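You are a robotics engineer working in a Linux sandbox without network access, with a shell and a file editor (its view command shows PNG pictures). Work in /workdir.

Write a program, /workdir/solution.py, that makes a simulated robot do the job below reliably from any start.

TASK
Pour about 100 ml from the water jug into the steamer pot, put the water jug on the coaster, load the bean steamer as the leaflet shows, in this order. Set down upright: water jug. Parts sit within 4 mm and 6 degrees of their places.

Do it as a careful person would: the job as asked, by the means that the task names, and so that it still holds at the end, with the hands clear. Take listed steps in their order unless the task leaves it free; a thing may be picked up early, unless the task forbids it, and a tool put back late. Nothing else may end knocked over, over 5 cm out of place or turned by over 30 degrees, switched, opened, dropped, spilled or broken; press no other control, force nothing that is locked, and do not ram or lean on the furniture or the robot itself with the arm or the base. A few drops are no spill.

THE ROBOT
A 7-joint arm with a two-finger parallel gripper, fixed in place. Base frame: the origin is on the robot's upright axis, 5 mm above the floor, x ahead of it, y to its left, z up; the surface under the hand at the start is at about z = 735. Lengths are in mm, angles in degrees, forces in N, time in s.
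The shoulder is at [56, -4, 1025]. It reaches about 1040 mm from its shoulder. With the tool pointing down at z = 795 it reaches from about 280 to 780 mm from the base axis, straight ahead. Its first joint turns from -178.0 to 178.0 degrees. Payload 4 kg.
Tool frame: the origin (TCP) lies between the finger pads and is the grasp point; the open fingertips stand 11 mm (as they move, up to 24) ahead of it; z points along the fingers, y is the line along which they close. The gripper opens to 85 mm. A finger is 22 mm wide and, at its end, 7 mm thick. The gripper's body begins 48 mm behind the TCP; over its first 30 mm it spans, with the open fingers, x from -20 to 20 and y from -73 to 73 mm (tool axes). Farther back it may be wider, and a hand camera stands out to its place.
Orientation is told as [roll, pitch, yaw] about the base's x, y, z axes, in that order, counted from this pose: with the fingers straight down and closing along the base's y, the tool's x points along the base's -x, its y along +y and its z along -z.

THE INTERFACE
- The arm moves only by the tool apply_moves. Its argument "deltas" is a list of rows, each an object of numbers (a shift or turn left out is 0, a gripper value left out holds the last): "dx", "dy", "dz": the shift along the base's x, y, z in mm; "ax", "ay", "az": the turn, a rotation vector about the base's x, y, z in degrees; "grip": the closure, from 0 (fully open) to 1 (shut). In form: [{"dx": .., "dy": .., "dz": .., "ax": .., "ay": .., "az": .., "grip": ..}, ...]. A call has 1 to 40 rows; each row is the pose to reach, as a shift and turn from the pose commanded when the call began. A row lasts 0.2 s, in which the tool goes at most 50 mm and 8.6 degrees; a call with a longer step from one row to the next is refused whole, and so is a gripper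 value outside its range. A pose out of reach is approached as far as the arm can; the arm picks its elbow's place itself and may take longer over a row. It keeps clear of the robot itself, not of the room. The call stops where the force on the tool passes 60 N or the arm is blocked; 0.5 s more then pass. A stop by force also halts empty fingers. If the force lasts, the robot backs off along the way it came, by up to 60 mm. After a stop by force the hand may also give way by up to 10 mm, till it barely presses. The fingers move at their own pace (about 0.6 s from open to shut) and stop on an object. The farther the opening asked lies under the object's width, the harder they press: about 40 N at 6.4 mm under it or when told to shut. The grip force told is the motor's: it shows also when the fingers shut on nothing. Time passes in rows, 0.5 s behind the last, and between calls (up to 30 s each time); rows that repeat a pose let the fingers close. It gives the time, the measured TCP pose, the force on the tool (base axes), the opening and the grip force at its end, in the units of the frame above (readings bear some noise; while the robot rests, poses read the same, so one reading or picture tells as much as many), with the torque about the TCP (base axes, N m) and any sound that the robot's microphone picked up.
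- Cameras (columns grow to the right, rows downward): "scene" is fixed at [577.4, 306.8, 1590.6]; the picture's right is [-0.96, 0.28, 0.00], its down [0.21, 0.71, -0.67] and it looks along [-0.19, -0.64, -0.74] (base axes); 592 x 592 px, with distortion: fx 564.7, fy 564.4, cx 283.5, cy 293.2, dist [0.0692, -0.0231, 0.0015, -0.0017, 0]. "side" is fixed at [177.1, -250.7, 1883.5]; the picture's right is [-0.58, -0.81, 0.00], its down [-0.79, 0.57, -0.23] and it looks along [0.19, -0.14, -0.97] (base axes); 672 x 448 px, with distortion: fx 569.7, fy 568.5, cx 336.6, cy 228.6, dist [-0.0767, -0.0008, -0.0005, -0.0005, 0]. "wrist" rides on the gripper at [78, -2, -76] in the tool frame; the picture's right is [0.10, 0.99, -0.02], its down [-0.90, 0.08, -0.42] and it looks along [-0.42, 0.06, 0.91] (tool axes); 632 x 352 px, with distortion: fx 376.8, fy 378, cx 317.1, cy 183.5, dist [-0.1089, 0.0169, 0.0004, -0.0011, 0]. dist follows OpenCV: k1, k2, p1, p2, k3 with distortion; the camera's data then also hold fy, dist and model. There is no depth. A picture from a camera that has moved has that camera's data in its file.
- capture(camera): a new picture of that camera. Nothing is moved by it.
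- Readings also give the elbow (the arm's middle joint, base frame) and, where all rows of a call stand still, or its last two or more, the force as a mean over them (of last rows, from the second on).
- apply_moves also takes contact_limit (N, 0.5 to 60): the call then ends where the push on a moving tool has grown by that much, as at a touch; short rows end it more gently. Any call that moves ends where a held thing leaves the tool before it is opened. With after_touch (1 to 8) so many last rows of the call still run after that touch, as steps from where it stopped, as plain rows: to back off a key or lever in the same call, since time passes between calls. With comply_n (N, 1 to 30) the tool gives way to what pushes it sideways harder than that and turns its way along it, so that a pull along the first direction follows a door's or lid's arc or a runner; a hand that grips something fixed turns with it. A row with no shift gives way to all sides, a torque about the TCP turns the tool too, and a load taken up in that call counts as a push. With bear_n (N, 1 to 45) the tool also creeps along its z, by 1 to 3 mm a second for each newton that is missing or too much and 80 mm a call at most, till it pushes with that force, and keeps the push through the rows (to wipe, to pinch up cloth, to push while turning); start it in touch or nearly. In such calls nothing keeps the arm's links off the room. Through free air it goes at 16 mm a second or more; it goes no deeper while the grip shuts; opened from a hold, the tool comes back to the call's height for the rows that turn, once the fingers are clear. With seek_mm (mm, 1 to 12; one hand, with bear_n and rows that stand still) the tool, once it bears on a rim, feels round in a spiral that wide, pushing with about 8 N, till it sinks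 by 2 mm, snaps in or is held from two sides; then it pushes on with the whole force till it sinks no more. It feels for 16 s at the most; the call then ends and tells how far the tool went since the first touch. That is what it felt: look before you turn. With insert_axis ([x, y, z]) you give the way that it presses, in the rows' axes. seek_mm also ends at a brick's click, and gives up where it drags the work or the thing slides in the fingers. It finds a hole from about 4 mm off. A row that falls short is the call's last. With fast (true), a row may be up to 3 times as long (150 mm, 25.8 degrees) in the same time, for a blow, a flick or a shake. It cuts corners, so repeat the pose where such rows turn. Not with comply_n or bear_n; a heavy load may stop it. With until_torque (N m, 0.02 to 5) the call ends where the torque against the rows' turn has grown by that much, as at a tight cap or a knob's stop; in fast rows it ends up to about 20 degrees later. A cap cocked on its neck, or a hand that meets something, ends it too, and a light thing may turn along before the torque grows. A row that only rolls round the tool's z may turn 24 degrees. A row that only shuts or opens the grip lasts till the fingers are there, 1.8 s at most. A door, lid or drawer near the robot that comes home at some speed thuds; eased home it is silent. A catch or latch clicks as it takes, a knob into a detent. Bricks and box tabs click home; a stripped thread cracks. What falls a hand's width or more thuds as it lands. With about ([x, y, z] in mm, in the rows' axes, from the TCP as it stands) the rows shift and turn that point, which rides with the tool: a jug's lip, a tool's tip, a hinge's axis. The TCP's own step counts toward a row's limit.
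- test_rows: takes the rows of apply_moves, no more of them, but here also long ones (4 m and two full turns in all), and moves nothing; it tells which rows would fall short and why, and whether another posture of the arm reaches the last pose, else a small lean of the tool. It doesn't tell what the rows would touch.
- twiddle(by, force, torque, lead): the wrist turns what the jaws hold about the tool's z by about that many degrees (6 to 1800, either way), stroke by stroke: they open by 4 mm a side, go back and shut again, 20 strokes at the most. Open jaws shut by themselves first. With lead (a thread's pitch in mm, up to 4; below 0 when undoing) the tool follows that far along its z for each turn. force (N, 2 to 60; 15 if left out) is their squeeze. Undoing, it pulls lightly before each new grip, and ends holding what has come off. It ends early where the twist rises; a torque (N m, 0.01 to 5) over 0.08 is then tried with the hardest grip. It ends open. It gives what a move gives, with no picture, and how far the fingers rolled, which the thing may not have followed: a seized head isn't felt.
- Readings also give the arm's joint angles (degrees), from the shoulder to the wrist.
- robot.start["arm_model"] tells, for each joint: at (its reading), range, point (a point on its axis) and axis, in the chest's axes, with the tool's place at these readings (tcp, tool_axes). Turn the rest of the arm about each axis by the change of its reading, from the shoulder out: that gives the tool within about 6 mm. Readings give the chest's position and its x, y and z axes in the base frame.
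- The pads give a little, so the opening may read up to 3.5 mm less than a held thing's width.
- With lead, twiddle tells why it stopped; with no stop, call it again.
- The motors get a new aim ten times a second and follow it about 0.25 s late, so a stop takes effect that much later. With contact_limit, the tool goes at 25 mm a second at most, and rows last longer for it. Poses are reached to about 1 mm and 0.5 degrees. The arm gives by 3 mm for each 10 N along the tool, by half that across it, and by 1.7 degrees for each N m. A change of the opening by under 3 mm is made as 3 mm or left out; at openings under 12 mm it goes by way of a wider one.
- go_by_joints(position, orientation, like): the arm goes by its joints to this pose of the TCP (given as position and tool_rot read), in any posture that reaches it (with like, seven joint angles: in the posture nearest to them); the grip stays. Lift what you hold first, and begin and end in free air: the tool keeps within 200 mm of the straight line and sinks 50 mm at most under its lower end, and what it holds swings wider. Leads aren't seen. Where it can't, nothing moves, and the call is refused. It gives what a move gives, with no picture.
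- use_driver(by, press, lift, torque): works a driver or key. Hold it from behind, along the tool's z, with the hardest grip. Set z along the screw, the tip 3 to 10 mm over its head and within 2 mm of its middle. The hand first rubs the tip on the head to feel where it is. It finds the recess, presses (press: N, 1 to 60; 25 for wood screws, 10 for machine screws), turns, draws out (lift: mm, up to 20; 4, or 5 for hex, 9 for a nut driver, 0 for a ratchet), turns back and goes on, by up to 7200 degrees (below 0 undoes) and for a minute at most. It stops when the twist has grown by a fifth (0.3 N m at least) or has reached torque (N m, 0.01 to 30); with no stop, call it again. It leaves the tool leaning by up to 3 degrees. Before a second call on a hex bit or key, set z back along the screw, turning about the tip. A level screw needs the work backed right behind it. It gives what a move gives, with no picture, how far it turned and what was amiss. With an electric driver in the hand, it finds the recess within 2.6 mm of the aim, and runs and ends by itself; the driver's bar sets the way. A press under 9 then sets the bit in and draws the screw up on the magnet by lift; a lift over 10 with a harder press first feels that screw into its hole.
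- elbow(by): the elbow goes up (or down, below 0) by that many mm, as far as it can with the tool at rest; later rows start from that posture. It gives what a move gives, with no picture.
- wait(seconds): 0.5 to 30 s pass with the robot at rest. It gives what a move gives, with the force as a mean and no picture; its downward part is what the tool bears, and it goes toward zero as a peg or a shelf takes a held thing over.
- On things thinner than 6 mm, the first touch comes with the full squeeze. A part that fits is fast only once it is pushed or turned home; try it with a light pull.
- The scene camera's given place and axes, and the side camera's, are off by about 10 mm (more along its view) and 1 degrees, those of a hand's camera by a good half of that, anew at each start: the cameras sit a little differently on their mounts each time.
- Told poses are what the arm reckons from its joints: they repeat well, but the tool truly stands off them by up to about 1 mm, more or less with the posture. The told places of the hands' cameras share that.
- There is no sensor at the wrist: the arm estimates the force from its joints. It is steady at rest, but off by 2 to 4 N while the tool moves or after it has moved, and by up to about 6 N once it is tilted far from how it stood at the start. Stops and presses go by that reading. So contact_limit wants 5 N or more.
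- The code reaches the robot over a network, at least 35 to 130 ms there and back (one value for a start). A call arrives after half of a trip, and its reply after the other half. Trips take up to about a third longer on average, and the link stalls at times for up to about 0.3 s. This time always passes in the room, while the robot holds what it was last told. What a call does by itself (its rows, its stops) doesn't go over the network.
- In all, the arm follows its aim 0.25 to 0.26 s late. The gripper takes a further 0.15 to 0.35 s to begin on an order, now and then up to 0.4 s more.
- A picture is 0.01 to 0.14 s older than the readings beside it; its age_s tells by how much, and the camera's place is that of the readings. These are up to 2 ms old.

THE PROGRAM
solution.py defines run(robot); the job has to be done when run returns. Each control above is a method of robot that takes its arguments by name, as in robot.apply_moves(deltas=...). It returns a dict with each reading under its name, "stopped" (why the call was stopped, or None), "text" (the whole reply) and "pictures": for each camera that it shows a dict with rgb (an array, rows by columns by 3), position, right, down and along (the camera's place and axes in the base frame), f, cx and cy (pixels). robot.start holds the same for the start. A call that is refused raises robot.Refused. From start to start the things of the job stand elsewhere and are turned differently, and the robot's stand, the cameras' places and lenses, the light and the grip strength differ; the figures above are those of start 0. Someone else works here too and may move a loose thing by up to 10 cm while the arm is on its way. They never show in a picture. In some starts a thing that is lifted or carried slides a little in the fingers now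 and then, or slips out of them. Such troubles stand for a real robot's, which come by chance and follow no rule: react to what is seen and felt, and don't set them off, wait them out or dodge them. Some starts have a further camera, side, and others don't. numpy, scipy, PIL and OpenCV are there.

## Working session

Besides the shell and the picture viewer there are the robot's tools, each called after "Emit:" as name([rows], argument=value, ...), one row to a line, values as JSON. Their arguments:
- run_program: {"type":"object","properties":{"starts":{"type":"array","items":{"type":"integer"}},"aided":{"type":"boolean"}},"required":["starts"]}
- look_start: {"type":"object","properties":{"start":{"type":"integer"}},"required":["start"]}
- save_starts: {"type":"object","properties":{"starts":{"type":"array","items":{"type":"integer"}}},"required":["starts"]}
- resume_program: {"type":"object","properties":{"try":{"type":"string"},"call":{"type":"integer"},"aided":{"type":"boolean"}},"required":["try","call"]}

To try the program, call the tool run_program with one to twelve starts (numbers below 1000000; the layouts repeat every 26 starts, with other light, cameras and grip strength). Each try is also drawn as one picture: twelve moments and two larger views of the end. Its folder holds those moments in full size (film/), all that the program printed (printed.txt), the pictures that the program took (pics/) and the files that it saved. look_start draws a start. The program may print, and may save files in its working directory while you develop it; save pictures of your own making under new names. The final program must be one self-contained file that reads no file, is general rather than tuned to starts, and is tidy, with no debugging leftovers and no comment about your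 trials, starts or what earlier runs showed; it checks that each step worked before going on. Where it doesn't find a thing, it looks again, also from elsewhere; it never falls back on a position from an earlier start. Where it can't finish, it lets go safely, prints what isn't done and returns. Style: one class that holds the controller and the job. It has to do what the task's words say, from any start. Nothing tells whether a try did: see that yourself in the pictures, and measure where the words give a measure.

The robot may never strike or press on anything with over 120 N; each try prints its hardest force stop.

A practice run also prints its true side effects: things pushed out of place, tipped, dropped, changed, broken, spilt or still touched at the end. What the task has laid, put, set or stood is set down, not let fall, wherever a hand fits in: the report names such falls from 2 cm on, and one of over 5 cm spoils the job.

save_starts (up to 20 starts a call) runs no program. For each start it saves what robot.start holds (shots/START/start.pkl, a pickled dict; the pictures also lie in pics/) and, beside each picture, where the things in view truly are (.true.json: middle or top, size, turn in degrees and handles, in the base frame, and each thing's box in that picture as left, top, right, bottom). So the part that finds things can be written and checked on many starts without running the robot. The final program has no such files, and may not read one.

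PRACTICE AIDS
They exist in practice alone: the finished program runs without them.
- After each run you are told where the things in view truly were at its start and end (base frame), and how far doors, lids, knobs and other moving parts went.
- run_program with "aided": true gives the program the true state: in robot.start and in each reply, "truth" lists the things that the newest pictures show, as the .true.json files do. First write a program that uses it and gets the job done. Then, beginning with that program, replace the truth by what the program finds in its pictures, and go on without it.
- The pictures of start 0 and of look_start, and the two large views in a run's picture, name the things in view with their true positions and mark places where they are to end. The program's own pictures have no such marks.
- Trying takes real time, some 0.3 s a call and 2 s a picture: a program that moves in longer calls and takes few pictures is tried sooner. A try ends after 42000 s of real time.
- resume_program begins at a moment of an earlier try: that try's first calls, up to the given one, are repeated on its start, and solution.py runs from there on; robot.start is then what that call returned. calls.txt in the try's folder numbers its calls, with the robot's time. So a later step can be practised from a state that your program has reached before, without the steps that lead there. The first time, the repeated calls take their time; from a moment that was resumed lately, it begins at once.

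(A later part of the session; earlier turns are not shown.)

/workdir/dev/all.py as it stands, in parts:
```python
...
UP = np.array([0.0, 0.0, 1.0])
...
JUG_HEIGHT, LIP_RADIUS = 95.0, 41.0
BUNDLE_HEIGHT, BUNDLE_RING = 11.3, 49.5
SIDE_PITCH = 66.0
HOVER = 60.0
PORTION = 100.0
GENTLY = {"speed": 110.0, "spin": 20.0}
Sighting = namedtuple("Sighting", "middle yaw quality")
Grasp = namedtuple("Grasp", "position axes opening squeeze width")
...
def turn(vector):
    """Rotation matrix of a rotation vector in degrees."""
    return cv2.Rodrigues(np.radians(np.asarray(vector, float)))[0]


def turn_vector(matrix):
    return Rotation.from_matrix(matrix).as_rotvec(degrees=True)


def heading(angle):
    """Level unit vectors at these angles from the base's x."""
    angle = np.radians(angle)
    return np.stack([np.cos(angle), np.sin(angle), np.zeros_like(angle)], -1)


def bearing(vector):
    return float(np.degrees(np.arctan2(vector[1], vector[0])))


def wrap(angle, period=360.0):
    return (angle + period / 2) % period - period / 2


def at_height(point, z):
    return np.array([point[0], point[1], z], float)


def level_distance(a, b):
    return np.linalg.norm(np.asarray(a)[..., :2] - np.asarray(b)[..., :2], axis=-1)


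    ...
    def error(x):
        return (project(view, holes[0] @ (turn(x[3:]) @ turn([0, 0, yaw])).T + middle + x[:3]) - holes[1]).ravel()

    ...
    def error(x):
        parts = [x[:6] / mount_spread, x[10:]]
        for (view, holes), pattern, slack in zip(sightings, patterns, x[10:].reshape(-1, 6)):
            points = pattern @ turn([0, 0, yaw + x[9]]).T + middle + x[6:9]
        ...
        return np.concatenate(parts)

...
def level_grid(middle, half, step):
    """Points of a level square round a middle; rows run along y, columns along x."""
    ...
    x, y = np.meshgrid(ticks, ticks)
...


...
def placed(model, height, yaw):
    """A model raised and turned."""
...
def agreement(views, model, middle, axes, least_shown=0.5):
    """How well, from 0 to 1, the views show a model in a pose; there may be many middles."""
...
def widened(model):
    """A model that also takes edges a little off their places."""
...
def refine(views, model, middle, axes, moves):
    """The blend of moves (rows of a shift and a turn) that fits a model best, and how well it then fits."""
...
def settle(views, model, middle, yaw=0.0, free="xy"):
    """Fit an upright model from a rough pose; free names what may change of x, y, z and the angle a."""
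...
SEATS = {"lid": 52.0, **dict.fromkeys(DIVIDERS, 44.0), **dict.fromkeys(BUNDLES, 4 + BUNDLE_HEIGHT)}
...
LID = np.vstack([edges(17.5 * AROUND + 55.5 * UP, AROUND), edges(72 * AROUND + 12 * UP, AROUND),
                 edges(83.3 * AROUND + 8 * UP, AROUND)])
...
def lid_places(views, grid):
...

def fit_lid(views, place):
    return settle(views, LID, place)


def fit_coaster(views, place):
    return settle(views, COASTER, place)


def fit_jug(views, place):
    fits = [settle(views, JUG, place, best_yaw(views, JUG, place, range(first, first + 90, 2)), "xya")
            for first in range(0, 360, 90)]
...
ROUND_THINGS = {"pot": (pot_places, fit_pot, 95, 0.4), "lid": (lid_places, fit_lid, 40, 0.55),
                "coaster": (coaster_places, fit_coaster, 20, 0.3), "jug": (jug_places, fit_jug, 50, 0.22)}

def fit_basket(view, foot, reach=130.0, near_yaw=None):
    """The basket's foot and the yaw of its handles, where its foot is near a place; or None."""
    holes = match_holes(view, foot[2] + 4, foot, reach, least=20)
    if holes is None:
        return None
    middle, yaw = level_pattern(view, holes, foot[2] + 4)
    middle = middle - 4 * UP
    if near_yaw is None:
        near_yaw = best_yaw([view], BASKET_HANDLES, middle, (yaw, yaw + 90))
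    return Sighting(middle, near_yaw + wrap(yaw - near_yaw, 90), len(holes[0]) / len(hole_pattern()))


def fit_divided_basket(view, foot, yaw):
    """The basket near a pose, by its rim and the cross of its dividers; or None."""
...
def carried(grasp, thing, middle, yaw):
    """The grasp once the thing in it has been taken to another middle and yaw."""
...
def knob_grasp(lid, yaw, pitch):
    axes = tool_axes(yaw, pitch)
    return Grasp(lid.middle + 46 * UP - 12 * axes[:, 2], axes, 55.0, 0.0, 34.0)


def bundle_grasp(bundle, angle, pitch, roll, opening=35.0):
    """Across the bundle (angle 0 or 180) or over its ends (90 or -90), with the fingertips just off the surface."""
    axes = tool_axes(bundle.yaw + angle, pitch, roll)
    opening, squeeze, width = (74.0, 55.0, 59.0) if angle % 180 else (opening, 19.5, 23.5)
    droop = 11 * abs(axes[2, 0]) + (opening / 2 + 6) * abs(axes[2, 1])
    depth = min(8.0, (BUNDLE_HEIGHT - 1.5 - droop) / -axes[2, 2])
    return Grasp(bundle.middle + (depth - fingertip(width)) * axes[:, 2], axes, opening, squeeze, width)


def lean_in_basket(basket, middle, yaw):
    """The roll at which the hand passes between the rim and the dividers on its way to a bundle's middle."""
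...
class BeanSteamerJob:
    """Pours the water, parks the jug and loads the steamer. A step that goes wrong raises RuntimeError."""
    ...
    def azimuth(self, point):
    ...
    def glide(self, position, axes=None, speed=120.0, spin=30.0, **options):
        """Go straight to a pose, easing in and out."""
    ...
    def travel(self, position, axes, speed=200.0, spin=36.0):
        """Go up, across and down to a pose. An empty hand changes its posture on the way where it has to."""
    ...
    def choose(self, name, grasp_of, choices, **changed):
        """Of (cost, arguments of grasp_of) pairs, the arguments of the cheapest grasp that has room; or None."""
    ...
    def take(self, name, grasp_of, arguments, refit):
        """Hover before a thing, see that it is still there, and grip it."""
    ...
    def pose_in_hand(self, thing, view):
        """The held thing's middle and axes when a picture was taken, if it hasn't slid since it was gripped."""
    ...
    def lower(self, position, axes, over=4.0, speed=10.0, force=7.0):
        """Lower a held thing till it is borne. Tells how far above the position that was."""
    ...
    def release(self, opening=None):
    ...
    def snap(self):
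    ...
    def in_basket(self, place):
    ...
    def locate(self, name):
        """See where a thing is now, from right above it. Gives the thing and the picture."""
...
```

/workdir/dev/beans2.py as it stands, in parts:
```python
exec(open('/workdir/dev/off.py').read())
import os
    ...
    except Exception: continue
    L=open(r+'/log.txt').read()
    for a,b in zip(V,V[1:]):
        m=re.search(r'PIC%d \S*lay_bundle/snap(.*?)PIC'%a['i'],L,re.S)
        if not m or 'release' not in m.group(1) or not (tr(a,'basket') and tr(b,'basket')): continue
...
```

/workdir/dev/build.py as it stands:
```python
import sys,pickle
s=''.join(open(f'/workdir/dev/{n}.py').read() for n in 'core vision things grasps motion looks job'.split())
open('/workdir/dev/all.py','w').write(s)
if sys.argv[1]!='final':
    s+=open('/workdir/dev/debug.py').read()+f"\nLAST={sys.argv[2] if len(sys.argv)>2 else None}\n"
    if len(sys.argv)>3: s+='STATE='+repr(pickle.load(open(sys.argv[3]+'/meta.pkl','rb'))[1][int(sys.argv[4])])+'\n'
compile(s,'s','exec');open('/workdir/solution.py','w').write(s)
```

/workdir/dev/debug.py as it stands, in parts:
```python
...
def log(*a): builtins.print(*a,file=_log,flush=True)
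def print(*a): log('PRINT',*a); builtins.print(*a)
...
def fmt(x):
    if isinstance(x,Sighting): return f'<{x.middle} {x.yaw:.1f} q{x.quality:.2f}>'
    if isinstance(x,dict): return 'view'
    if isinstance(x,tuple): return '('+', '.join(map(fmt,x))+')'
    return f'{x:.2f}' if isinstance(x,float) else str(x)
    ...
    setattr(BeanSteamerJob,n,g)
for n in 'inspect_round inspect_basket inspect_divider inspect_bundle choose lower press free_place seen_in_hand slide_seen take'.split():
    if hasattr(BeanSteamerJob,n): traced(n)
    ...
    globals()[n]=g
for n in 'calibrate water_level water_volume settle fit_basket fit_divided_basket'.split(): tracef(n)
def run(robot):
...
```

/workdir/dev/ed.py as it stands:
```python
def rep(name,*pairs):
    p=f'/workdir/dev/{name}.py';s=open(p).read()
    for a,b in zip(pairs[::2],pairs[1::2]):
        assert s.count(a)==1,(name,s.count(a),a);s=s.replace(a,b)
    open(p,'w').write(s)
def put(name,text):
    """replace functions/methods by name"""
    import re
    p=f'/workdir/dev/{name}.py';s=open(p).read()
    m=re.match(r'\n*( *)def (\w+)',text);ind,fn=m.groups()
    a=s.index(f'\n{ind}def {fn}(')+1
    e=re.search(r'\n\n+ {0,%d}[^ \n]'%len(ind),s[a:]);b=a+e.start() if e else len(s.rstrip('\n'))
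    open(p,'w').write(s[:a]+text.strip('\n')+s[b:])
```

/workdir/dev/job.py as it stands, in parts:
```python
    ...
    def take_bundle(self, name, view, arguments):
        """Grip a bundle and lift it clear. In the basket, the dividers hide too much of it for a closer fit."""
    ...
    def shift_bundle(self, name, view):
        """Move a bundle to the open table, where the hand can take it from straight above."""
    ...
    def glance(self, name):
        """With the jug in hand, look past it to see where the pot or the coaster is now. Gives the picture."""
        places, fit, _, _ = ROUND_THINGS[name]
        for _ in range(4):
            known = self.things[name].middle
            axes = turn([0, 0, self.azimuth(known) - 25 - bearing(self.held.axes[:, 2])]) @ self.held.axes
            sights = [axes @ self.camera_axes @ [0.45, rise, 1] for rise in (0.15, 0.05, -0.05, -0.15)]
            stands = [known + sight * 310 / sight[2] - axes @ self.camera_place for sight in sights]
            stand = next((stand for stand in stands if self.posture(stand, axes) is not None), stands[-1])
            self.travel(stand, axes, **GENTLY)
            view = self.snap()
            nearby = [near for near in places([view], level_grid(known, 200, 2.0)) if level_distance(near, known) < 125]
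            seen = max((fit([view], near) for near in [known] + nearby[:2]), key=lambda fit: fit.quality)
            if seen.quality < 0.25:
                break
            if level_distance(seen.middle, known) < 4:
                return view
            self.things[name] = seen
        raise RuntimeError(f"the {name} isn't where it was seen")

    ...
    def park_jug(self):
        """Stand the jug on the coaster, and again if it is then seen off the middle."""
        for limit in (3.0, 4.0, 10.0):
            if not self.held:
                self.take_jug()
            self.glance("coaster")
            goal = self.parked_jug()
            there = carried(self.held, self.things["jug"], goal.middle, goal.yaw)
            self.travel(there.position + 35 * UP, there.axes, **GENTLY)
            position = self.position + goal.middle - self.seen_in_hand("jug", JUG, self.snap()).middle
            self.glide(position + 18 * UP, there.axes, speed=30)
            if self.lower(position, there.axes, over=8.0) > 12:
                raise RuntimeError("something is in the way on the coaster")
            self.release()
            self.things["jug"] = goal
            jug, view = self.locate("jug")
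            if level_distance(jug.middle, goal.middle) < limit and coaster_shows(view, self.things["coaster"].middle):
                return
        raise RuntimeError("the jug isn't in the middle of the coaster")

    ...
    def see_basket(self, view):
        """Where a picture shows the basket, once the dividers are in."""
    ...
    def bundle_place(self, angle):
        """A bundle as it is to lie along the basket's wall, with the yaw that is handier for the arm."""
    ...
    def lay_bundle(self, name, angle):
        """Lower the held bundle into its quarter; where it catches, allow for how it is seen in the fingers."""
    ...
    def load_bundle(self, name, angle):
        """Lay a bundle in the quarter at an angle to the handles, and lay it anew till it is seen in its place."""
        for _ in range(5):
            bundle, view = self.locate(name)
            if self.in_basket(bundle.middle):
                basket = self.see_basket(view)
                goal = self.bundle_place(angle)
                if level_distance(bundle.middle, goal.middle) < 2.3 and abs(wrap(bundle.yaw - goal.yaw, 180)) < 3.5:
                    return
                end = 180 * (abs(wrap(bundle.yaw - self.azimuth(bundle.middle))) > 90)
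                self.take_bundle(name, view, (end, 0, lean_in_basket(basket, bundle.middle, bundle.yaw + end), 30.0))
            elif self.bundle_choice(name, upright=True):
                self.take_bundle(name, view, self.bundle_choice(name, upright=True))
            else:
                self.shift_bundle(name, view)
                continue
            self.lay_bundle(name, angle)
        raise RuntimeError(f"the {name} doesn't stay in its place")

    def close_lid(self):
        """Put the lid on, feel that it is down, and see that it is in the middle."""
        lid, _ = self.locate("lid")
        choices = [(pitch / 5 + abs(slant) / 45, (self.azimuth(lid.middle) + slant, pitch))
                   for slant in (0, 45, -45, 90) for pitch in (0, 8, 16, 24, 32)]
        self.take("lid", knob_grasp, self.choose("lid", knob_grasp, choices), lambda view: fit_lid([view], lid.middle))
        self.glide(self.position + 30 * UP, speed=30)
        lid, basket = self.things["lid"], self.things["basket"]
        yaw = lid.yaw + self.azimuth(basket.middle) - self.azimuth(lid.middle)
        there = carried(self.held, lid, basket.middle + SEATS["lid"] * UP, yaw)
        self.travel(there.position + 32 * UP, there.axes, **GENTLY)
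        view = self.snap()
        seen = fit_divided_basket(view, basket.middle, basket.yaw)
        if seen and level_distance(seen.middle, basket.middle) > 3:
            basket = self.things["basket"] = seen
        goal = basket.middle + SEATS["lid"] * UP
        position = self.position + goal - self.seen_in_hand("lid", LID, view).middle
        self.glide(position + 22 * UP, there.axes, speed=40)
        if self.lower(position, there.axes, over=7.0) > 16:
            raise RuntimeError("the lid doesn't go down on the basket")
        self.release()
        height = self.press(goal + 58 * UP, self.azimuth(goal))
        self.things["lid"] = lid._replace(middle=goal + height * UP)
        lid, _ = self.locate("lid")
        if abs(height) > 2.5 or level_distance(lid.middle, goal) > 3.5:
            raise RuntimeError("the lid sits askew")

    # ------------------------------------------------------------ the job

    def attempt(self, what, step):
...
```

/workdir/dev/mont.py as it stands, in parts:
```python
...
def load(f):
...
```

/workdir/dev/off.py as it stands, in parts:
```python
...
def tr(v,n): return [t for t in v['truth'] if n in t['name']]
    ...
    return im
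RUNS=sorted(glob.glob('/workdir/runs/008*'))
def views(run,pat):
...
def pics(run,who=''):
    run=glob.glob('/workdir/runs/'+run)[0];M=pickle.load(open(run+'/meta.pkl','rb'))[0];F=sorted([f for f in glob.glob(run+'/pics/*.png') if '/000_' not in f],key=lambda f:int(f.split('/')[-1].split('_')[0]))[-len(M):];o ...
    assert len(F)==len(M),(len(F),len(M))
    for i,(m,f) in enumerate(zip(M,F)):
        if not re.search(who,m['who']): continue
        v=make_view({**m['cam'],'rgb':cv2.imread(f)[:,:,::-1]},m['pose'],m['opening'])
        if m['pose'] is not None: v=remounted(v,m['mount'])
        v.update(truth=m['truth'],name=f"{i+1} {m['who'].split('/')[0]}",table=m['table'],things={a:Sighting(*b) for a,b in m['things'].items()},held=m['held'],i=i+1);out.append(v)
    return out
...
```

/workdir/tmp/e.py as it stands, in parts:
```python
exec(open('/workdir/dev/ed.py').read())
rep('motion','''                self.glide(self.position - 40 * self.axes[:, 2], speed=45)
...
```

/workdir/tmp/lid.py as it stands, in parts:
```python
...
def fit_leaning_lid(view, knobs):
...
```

View /workdir/tmp/a.png

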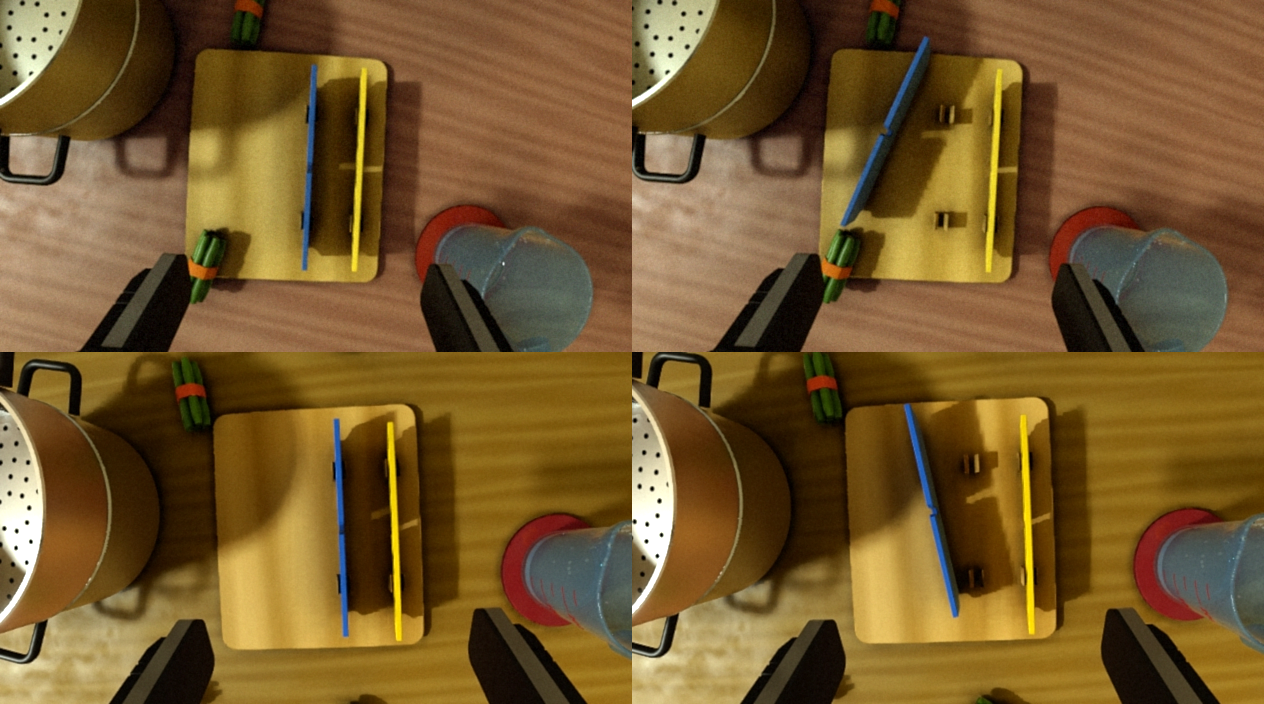

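```bash
cd /workdir && python3 - <<'E'
exec(open('dev/ed.py').read())
rep('core','BUNDLE_HEIGHT, BUNDLE_RING = 11.3, 49.5\n','BUNDLE_HEIGHT, BUNDLE_RING = 11.3, 49.5\nKNOB_HEIGHT = 46.0\n',
'def heading(angle):','''def lean_of(axes):
    return np.degrees(np.arccos(np.clip(axes[2, 2], -1, 1)))


def heading(angle):''')
put('things','''
def fit_lid(views, place):
    """The lid lying flat; or, where it lies askew, as placed by its knob."""
    flat = settle(views, LID, place)
    if 0.4 < flat.quality < 0.65:
        knob, axes, quality = fit_leaning_lid(views, level_grid(flat.middle + KNOB_HEIGHT * UP, 12, 2.0).reshape(-1, 3))
        if lean_of(axes) > 2 and quality > 0.62:
            return Sighting(knob - KNOB_HEIGHT * UP, 0.0, quality)
    return flat
''')
rep('things','def fit_lid(views, place):','''def fit_leaning_lid(views, knobs):
    """The lid's knob, its axes and how well it fits, from the best of many leans and places of the knob."""
    model, fits = placed(LID, -KNOB_HEIGHT, 0), []
    leans = [turn([x, y, 0]) for x in range(-12, 13, 2) for y in range(-12, 13, 2) if np.hypot(x, y) < 13]
    scores = np.array([agreement(views, widened(model)[::2], knobs, lean) for lean in leans])
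    for row, column in zip(*np.unravel_index(np.argsort(-scores, axis=None)[:3], scores.shape)):
        change, quality = refine(views, model, knobs[column], leans[row], np.eye(6)[:5])
        fits.append((knobs[column] + change[:3], turn(change[3:]) @ leans[row], quality))
    return max(fits, key=lambda fit: fit[2])


def fit_lid(views, place):''',
'def fit_basket(view, foot,','''def seen_near(name, view, known):
    """The best fit of a round thing at its known place or where someone may have moved it."""
    places, fit, _, _ = ROUND_THINGS[name]
    nearby = [near for near in places([view], level_grid(known, 200, 2.0)) if level_distance(near, known) < 125]
    return max((fit([view], near) for near in [known] + nearby[:2]), key=lambda seen: seen.quality)


def fit_basket(view, foot,''')
rep('grasps','lid.middle + 46 * UP','lid.middle + KNOB_HEIGHT * UP','depth = min(8.0, ','depth = min(6.0, ')
rep('job','''        places, fit, _, _ = ROUND_THINGS[name]
        for _ in range(4):''','''        for _ in range(4):''',
'''            nearby = [near for near in places([view], level_grid(known, 200, 2.0)) if level_distance(near, known) < 125]
            seen = max((fit([view], near) for near in [known] + nearby[:2]), key=lambda fit: fit.quality)
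''','''            seen = seen_near(name, view, known)
''',
'''            if level_distance(jug.middle, goal.middle) < limit and coaster_shows(view, self.things["coaster"].middle):
''','''            coaster = seen_near("coaster", view, self.things["coaster"].middle)
            if level_distance(jug.middle, goal.middle) < limit and level_distance(coaster.middle, goal.middle) < 12:
''')
put('job','''
    def close_lid(self):
        """Put the lid on, and see that it lies flat and in the middle."""
        lid, _ = self.locate("lid")
        choices = [(pitch / 5 + abs(slant) / 45, (self.azimuth(lid.middle) + slant, pitch))
                   for slant in (0, 45, -45, 90) for pitch in (0, 8, 16, 24, 32)]
        self.take("lid", knob_grasp, self.choose("lid", knob_grasp, choices), lambda view: fit_lid([view], lid.middle))
        self.glide(self.position + 30 * UP, speed=30)
        lid, basket = self.things["lid"], self.things["basket"]
        yaw = lid.yaw + self.azimuth(basket.middle) - self.azimuth(lid.middle)
        there = carried(self.held, lid, basket.middle + SEATS["lid"] * UP, yaw)
        self.travel(there.position + 40 * UP, there.axes, **GENTLY)
        view = self.snap()
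        seen = fit_divided_basket(view, basket.middle, basket.yaw)
        if seen and level_distance(seen.middle, basket.middle) > 3:
            basket = self.things["basket"] = seen
        goal = basket.middle + SEATS["lid"] * UP
        knob, lean = self.lid_in_hand(view)
        position, axes = goal + KNOB_HEIGHT * UP + lean.T @ (self.position - knob), lean.T @ self.axes
        self.glide(position + 26 * UP, axes, speed=40)
        if self.lower(position, axes, over=6.0, speed=8) > 12:
            raise RuntimeError("the lid doesn't go down on the basket")
        self.release()
        self.things["lid"] = lid._replace(middle=goal)
        lid, view = self.locate("lid")
        _, lean, _ = fit_leaning_lid([view], [lid.middle + KNOB_HEIGHT * UP])
        if lean_of(lean) > 1.8 or level_distance(lid.middle, goal) > 6:
            raise RuntimeError("the lid sits askew")
''')
rep('job','    def close_lid(self):','''    def lid_in_hand(self, view):
        """The held lid's knob and lean. A seen slide counts the less, the nearer it is to the picture's own error."""
        middle, axes = self.pose_in_hand(self.things["lid"], view)
        gripped = middle + KNOB_HEIGHT * axes[:, 2]
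        slides = np.array([(x, 0, z) for x in range(-10, 11, 2) for z in range(-6, 9, 2)]) @ view["pose"][1].T
        knob, lean, quality = fit_leaning_lid([view], gripped + slides)
        if quality < 0.4:
            raise RuntimeError("the lid sits badly in the fingers")
        share = np.clip((np.hypot(np.linalg.norm(knob - gripped), lean_of(lean)) - 1.5) / 3, 0, 1)
        return gripped + share * (knob - gripped), turn(share * turn_vector(lean))

    def close_lid(self):''')
put('job','''
    def bundle_choice(self, name, lean=None, **changed):
        """The arguments of the best grasp of a bundle. With the lean needed in the basket, only those fit for loading."""
        bundle = self.things[name]
        if lean is None:
            choices = [(abs(pitch) / 10 + abs(roll) / 4 + angle % 180 / 45, (angle, pitch, roll))
                       for angle in (0, 180, 90, -90) for pitch in (0, 10, -10, 20, -20, 30, -30, 40, -40, 48)
                       for roll in ((0, 8, -8) if angle % 180 else (0, 8, -8, 16, -16))]
        else:
            choices = [(4 * (1 - share), (angle, 0, share * lean)) for angle in (0, 180) for share in (1, 0.5, 0)]
        twist = bundle.yaw - self.azimuth(bundle.middle)
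        choices = [(cost + abs(wrap(twist + arguments[0])) / 180, arguments) for cost, arguments in choices]
        return self.choose(name, bundle_grasp, choices, **changed)
''')
rep('job','''            bundle, view = self.locate(name)
            if self.in_basket(bundle.middle):
                basket = self.see_basket(view)
                goal = self.bundle_place(angle)
                if level_distance(bundle.middle, goal.middle) < 2.3 and''','''            bundle, view = self.locate(name)
            inside = self.in_basket(bundle.middle)
            basket = self.see_basket(view) if inside else self.things["basket"]
            goal = self.bundle_place(angle)
            if inside:
                if level_distance(bundle.middle, goal.middle) < 2.5 and''',
'''                self.take_bundle(name, view, (end, 0, lean_in_basket(basket, bundle.middle, bundle.yaw + end), 30.0))
            elif self.bundle_choice(name, upright=True):
                self.take_bundle(name, view, self.bundle_choice(name, upright=True))
            else:
                self.shift_bundle(name, view)
                continue
            self.lay_bundle(name, angle)
''','''                arguments = end, 0, lean_in_basket(basket, bundle.middle, bundle.yaw + end), 30.0
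            else:
                arguments = self.bundle_choice(name, lean_in_basket(basket, goal.middle, goal.yaw))
            if arguments:
                self.take_bundle(name, view, arguments)
                self.lay_bundle(name, angle)
            else:
                self.shift_bundle(name, view)
''')
rep('debug',"slide_seen take'","slide_seen take lid_in_hand'","fit_divided_basket'.split()","fit_divided_basket seen_near lean_of'.split()",
"    if isinstance(x,tuple)","    if isinstance(x,np.ndarray) and x.shape==(3,3): return 'R'+str(turn_vector(x))\n    if isinstance(x,tuple)")
E
cat > tmp/t.py <<'E'
exec(open('dev/off.py').read())
import os
J=BeanSteamerJob.__new__(BeanSteamerJob)
for r in sorted(glob.glob('runs/01[5-8]*')):
    try: V=pics(os.path.basename(r),'close_lid/snap|park_jug/locate|stack_basket/locate|check_bundles/locate/inspect_bask')
    except Exception as e: continue
    o=[];fq=0
    for v in V:
        if v['held']:
            J.things=v['things'];J.held=Grasp(*v['held']);k,A=J.lid_in_hand(v);u=tr(v,'lid')[0]
            o.append(f"lid {level_distance(k-18*A[:,2],u['centre']):.1f} {lean_of(A):.1f}/{u['tilt']}")
        elif 'park' in v['name']:
            c=v['things']['coaster'].middle;o.append(f"co {level_distance(seen_near('coaster',v,c).middle,c):.1f}")
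        else:
            for n in ('pot','basket'):
                for p in lid_places([v],level_grid(at_height(v['things'][n].middle,v['table']),40,2.0))[:1]: fq=max(fq,fit_lid([v],p).quality)
    print(r[5:],*o,f'false {fq:.2f}',end='; ')
E
python3 tmp/t.py
```

```text
015_start28 co 1.2 lid 0.6 2.1/3 false 0.00; 015_start29 co 1.8 lid 1.4 1.4/0 false 0.00; 015_start33 co 0.2 lid 1.4 1.0/0 false 0.00; 015_start34 false 0.00; 015_start37 false 0.00; 015_start39 co 0.6 lid 1.0 0.6/0 false 0.00; 015_start40 co 0.3 lid 0.4 0.5/0 false 0.00; 015_start53 co 4.1 co 1.9 lid 1.3 0.7/0 false 0.00; 015_start58 false 0.00; 015_start62 co 0.3 lid 1.5 0.9/0 false 0.00; 016_start34 co 3.6 co 0.7 lid 1.3 2.5/3 false 0.00; 016_start37 co 0.4 lid 1.0 0.0/0 false 0.00; 016_start55 co 5.4 lid 0.4 0.7/0 false 0.00; 016_start56 co 0.3 lid 1.1 0.0/0 false 0.00; 016_start58 co 0.6 co 1.2 co 0.8 lid 0.4 0.1/0 false 0.00; 016_start62 co 0.5 false 0.00; 017_start56 false 0.00; 018_start78 co 0.6 lid 0.4 0.0/0 false 0.00; 018_start79 co 5.0 false 0.00; 018_start80 co 0.1 lid 0.1 1.0/0 false 0.00; 018_start83 co 5.9 false 0.00; 018_start85 co 0.8 co 1.1 lid 1.0 0.0/0 false 0.00; 018_start86 co 0.9 lid 1.0 0.0/0 false 0.00; Traceback (most recent call last):
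  File "/workdir/tmp/t.py", line 10, in <module>
    J.things=v['things'];J.held=Grasp(*v['held']);k,A=J.lid_in_hand(v);u=tr(v,'lid')[0]
                                                                         ~~~~~~~~~~~^^^
IndexError: list index out of range
```

```bash
cd /workdir && python3 dev/build.py dev 13 runs/018_start90 12
```

```text
(no output)
```

Emit:
resume_program(try="018_start90", call=486, aided=true)

```text
start 90: the program ran to its end; ended at 890 s after 25 calls; force stops 0; side effects: none; picture: runs/023_start90/film.png
truly, at the start (base frame, mm): water jug middle [637.0, -487.0, 784.0], turned -91.0 degrees; steamer pot middle [630.0, -86.0, 772.0], turned -85.0 degrees; coaster middle [496.0, -454.0, 740.0], turned -84.0 degrees; steamer basket middle [604.0, 102.0, 767.0], turned -86.0 degrees; steamer lid middle [639.0, 340.0, 765.0], turned -84.0 degrees; steamer divider middle [558.0, -300.0, 765.0], turned -175.0 degrees; steamer divider middle [562.0, -342.0, 765.0], turned -175.0 degrees; green bean bundle middle [463.0, -223.0, 756.0], turned -13.0 degrees; green bean bundle middle [774.0, -345.0, 748.0], turned -10.0 degrees; green bean bundle middle [343.0, -246.0, 748.0], turned -100.0 degrees; green bean bundle middle [684.0, -225.0, 748.0], turned -1.0 degrees
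truly, at the end (base frame, mm): water jug middle [486.0, -458.0, 790.0], turned -161.0 degrees; steamer pot middle [630.0, -86.0, 772.0], turned -85.0 degrees; coaster middle [497.0, -455.0, 740.0], turned -85.0 degrees; steamer basket middle [631.0, -84.0, 827.0], turned -85.0 degrees; steamer lid middle [631.0, -84.0, 878.0], turned -124.0 degrees; steamer divider middle [631.0, -84.0, 821.0], turned 95.0 degrees; steamer divider middle [631.0, -84.0, 821.0], turned -175.0 degrees; green bean bundle middle [669.0, -117.0, 812.0], turned 49.0 degrees; green bean bundle middle [599.0, -121.0, 812.0], turned -40.0 degrees; green bean bundle middle [664.0, -45.0, 812.0], turned -41.0 degrees; green bean bundle middle [592.0, -51.0, 812.0], turned 50.0 degrees; small cutting board middle [555.0, -275.0, 748.0], turned -84.0 degrees; leaflet middle [886.0, -101.0, 869.0], turned -93.0 degrees
The water is poured, the jug is on the coaster and the steamer is loaded.
```

```bash
cd /workdir && python3 dev/build.py dev && cat > dev/ok.py <<'E'
exec(open('/workdir/dev/off.py').read())
for run in sorted(glob.glob('/workdir/runs/'+sys.argv[1])):
    M=pickle.load(open(run+'/meta.pkl','rb'))[0];L=open(run+'/log.txt').read()
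    def last(n,k=1): return next((tr(m,n) for m in M[::-1] if len(tr(m,n))>=k),[])
    try:
        P,B,D,C,J=(last(n)[0] for n in ('pot','basket','lid','coaster','jug'));c=np.array(B['centre'])
        o=[f"jug {level_distance(np.array(J['centre'])-11.3*heading(J['yaw']),C['centre']):.1f}",f"bask {level_distance(c,P['centre']):.1f}/{wrap(B['yaw']-P['yaw'],180):.0f}",f"lid {level_distance(c,D['centre']):.1f}/{D['tilt']}",'beans']
        for t in last('bundle',4):
            a=B['yaw']+45+90*np.floor((bearing(t['centre']-c)-B['yaw'])/90)
            o.append(f"{level_distance(t['centre'],c+49.5*heading(a)):.1f}/{wrap(t['yaw']-a-90,180):.0f}")
    except Exception as e: o=[repr(e)]
    print(run.split('/')[-1],*o,'| lays',L.count('lay_bundle/snap'),'parks',L.count('park_jug/snap'),'tips',L.count('pour/snap'),'shifts',L.count('= free_place'))
E
```

```text
(no output)
```

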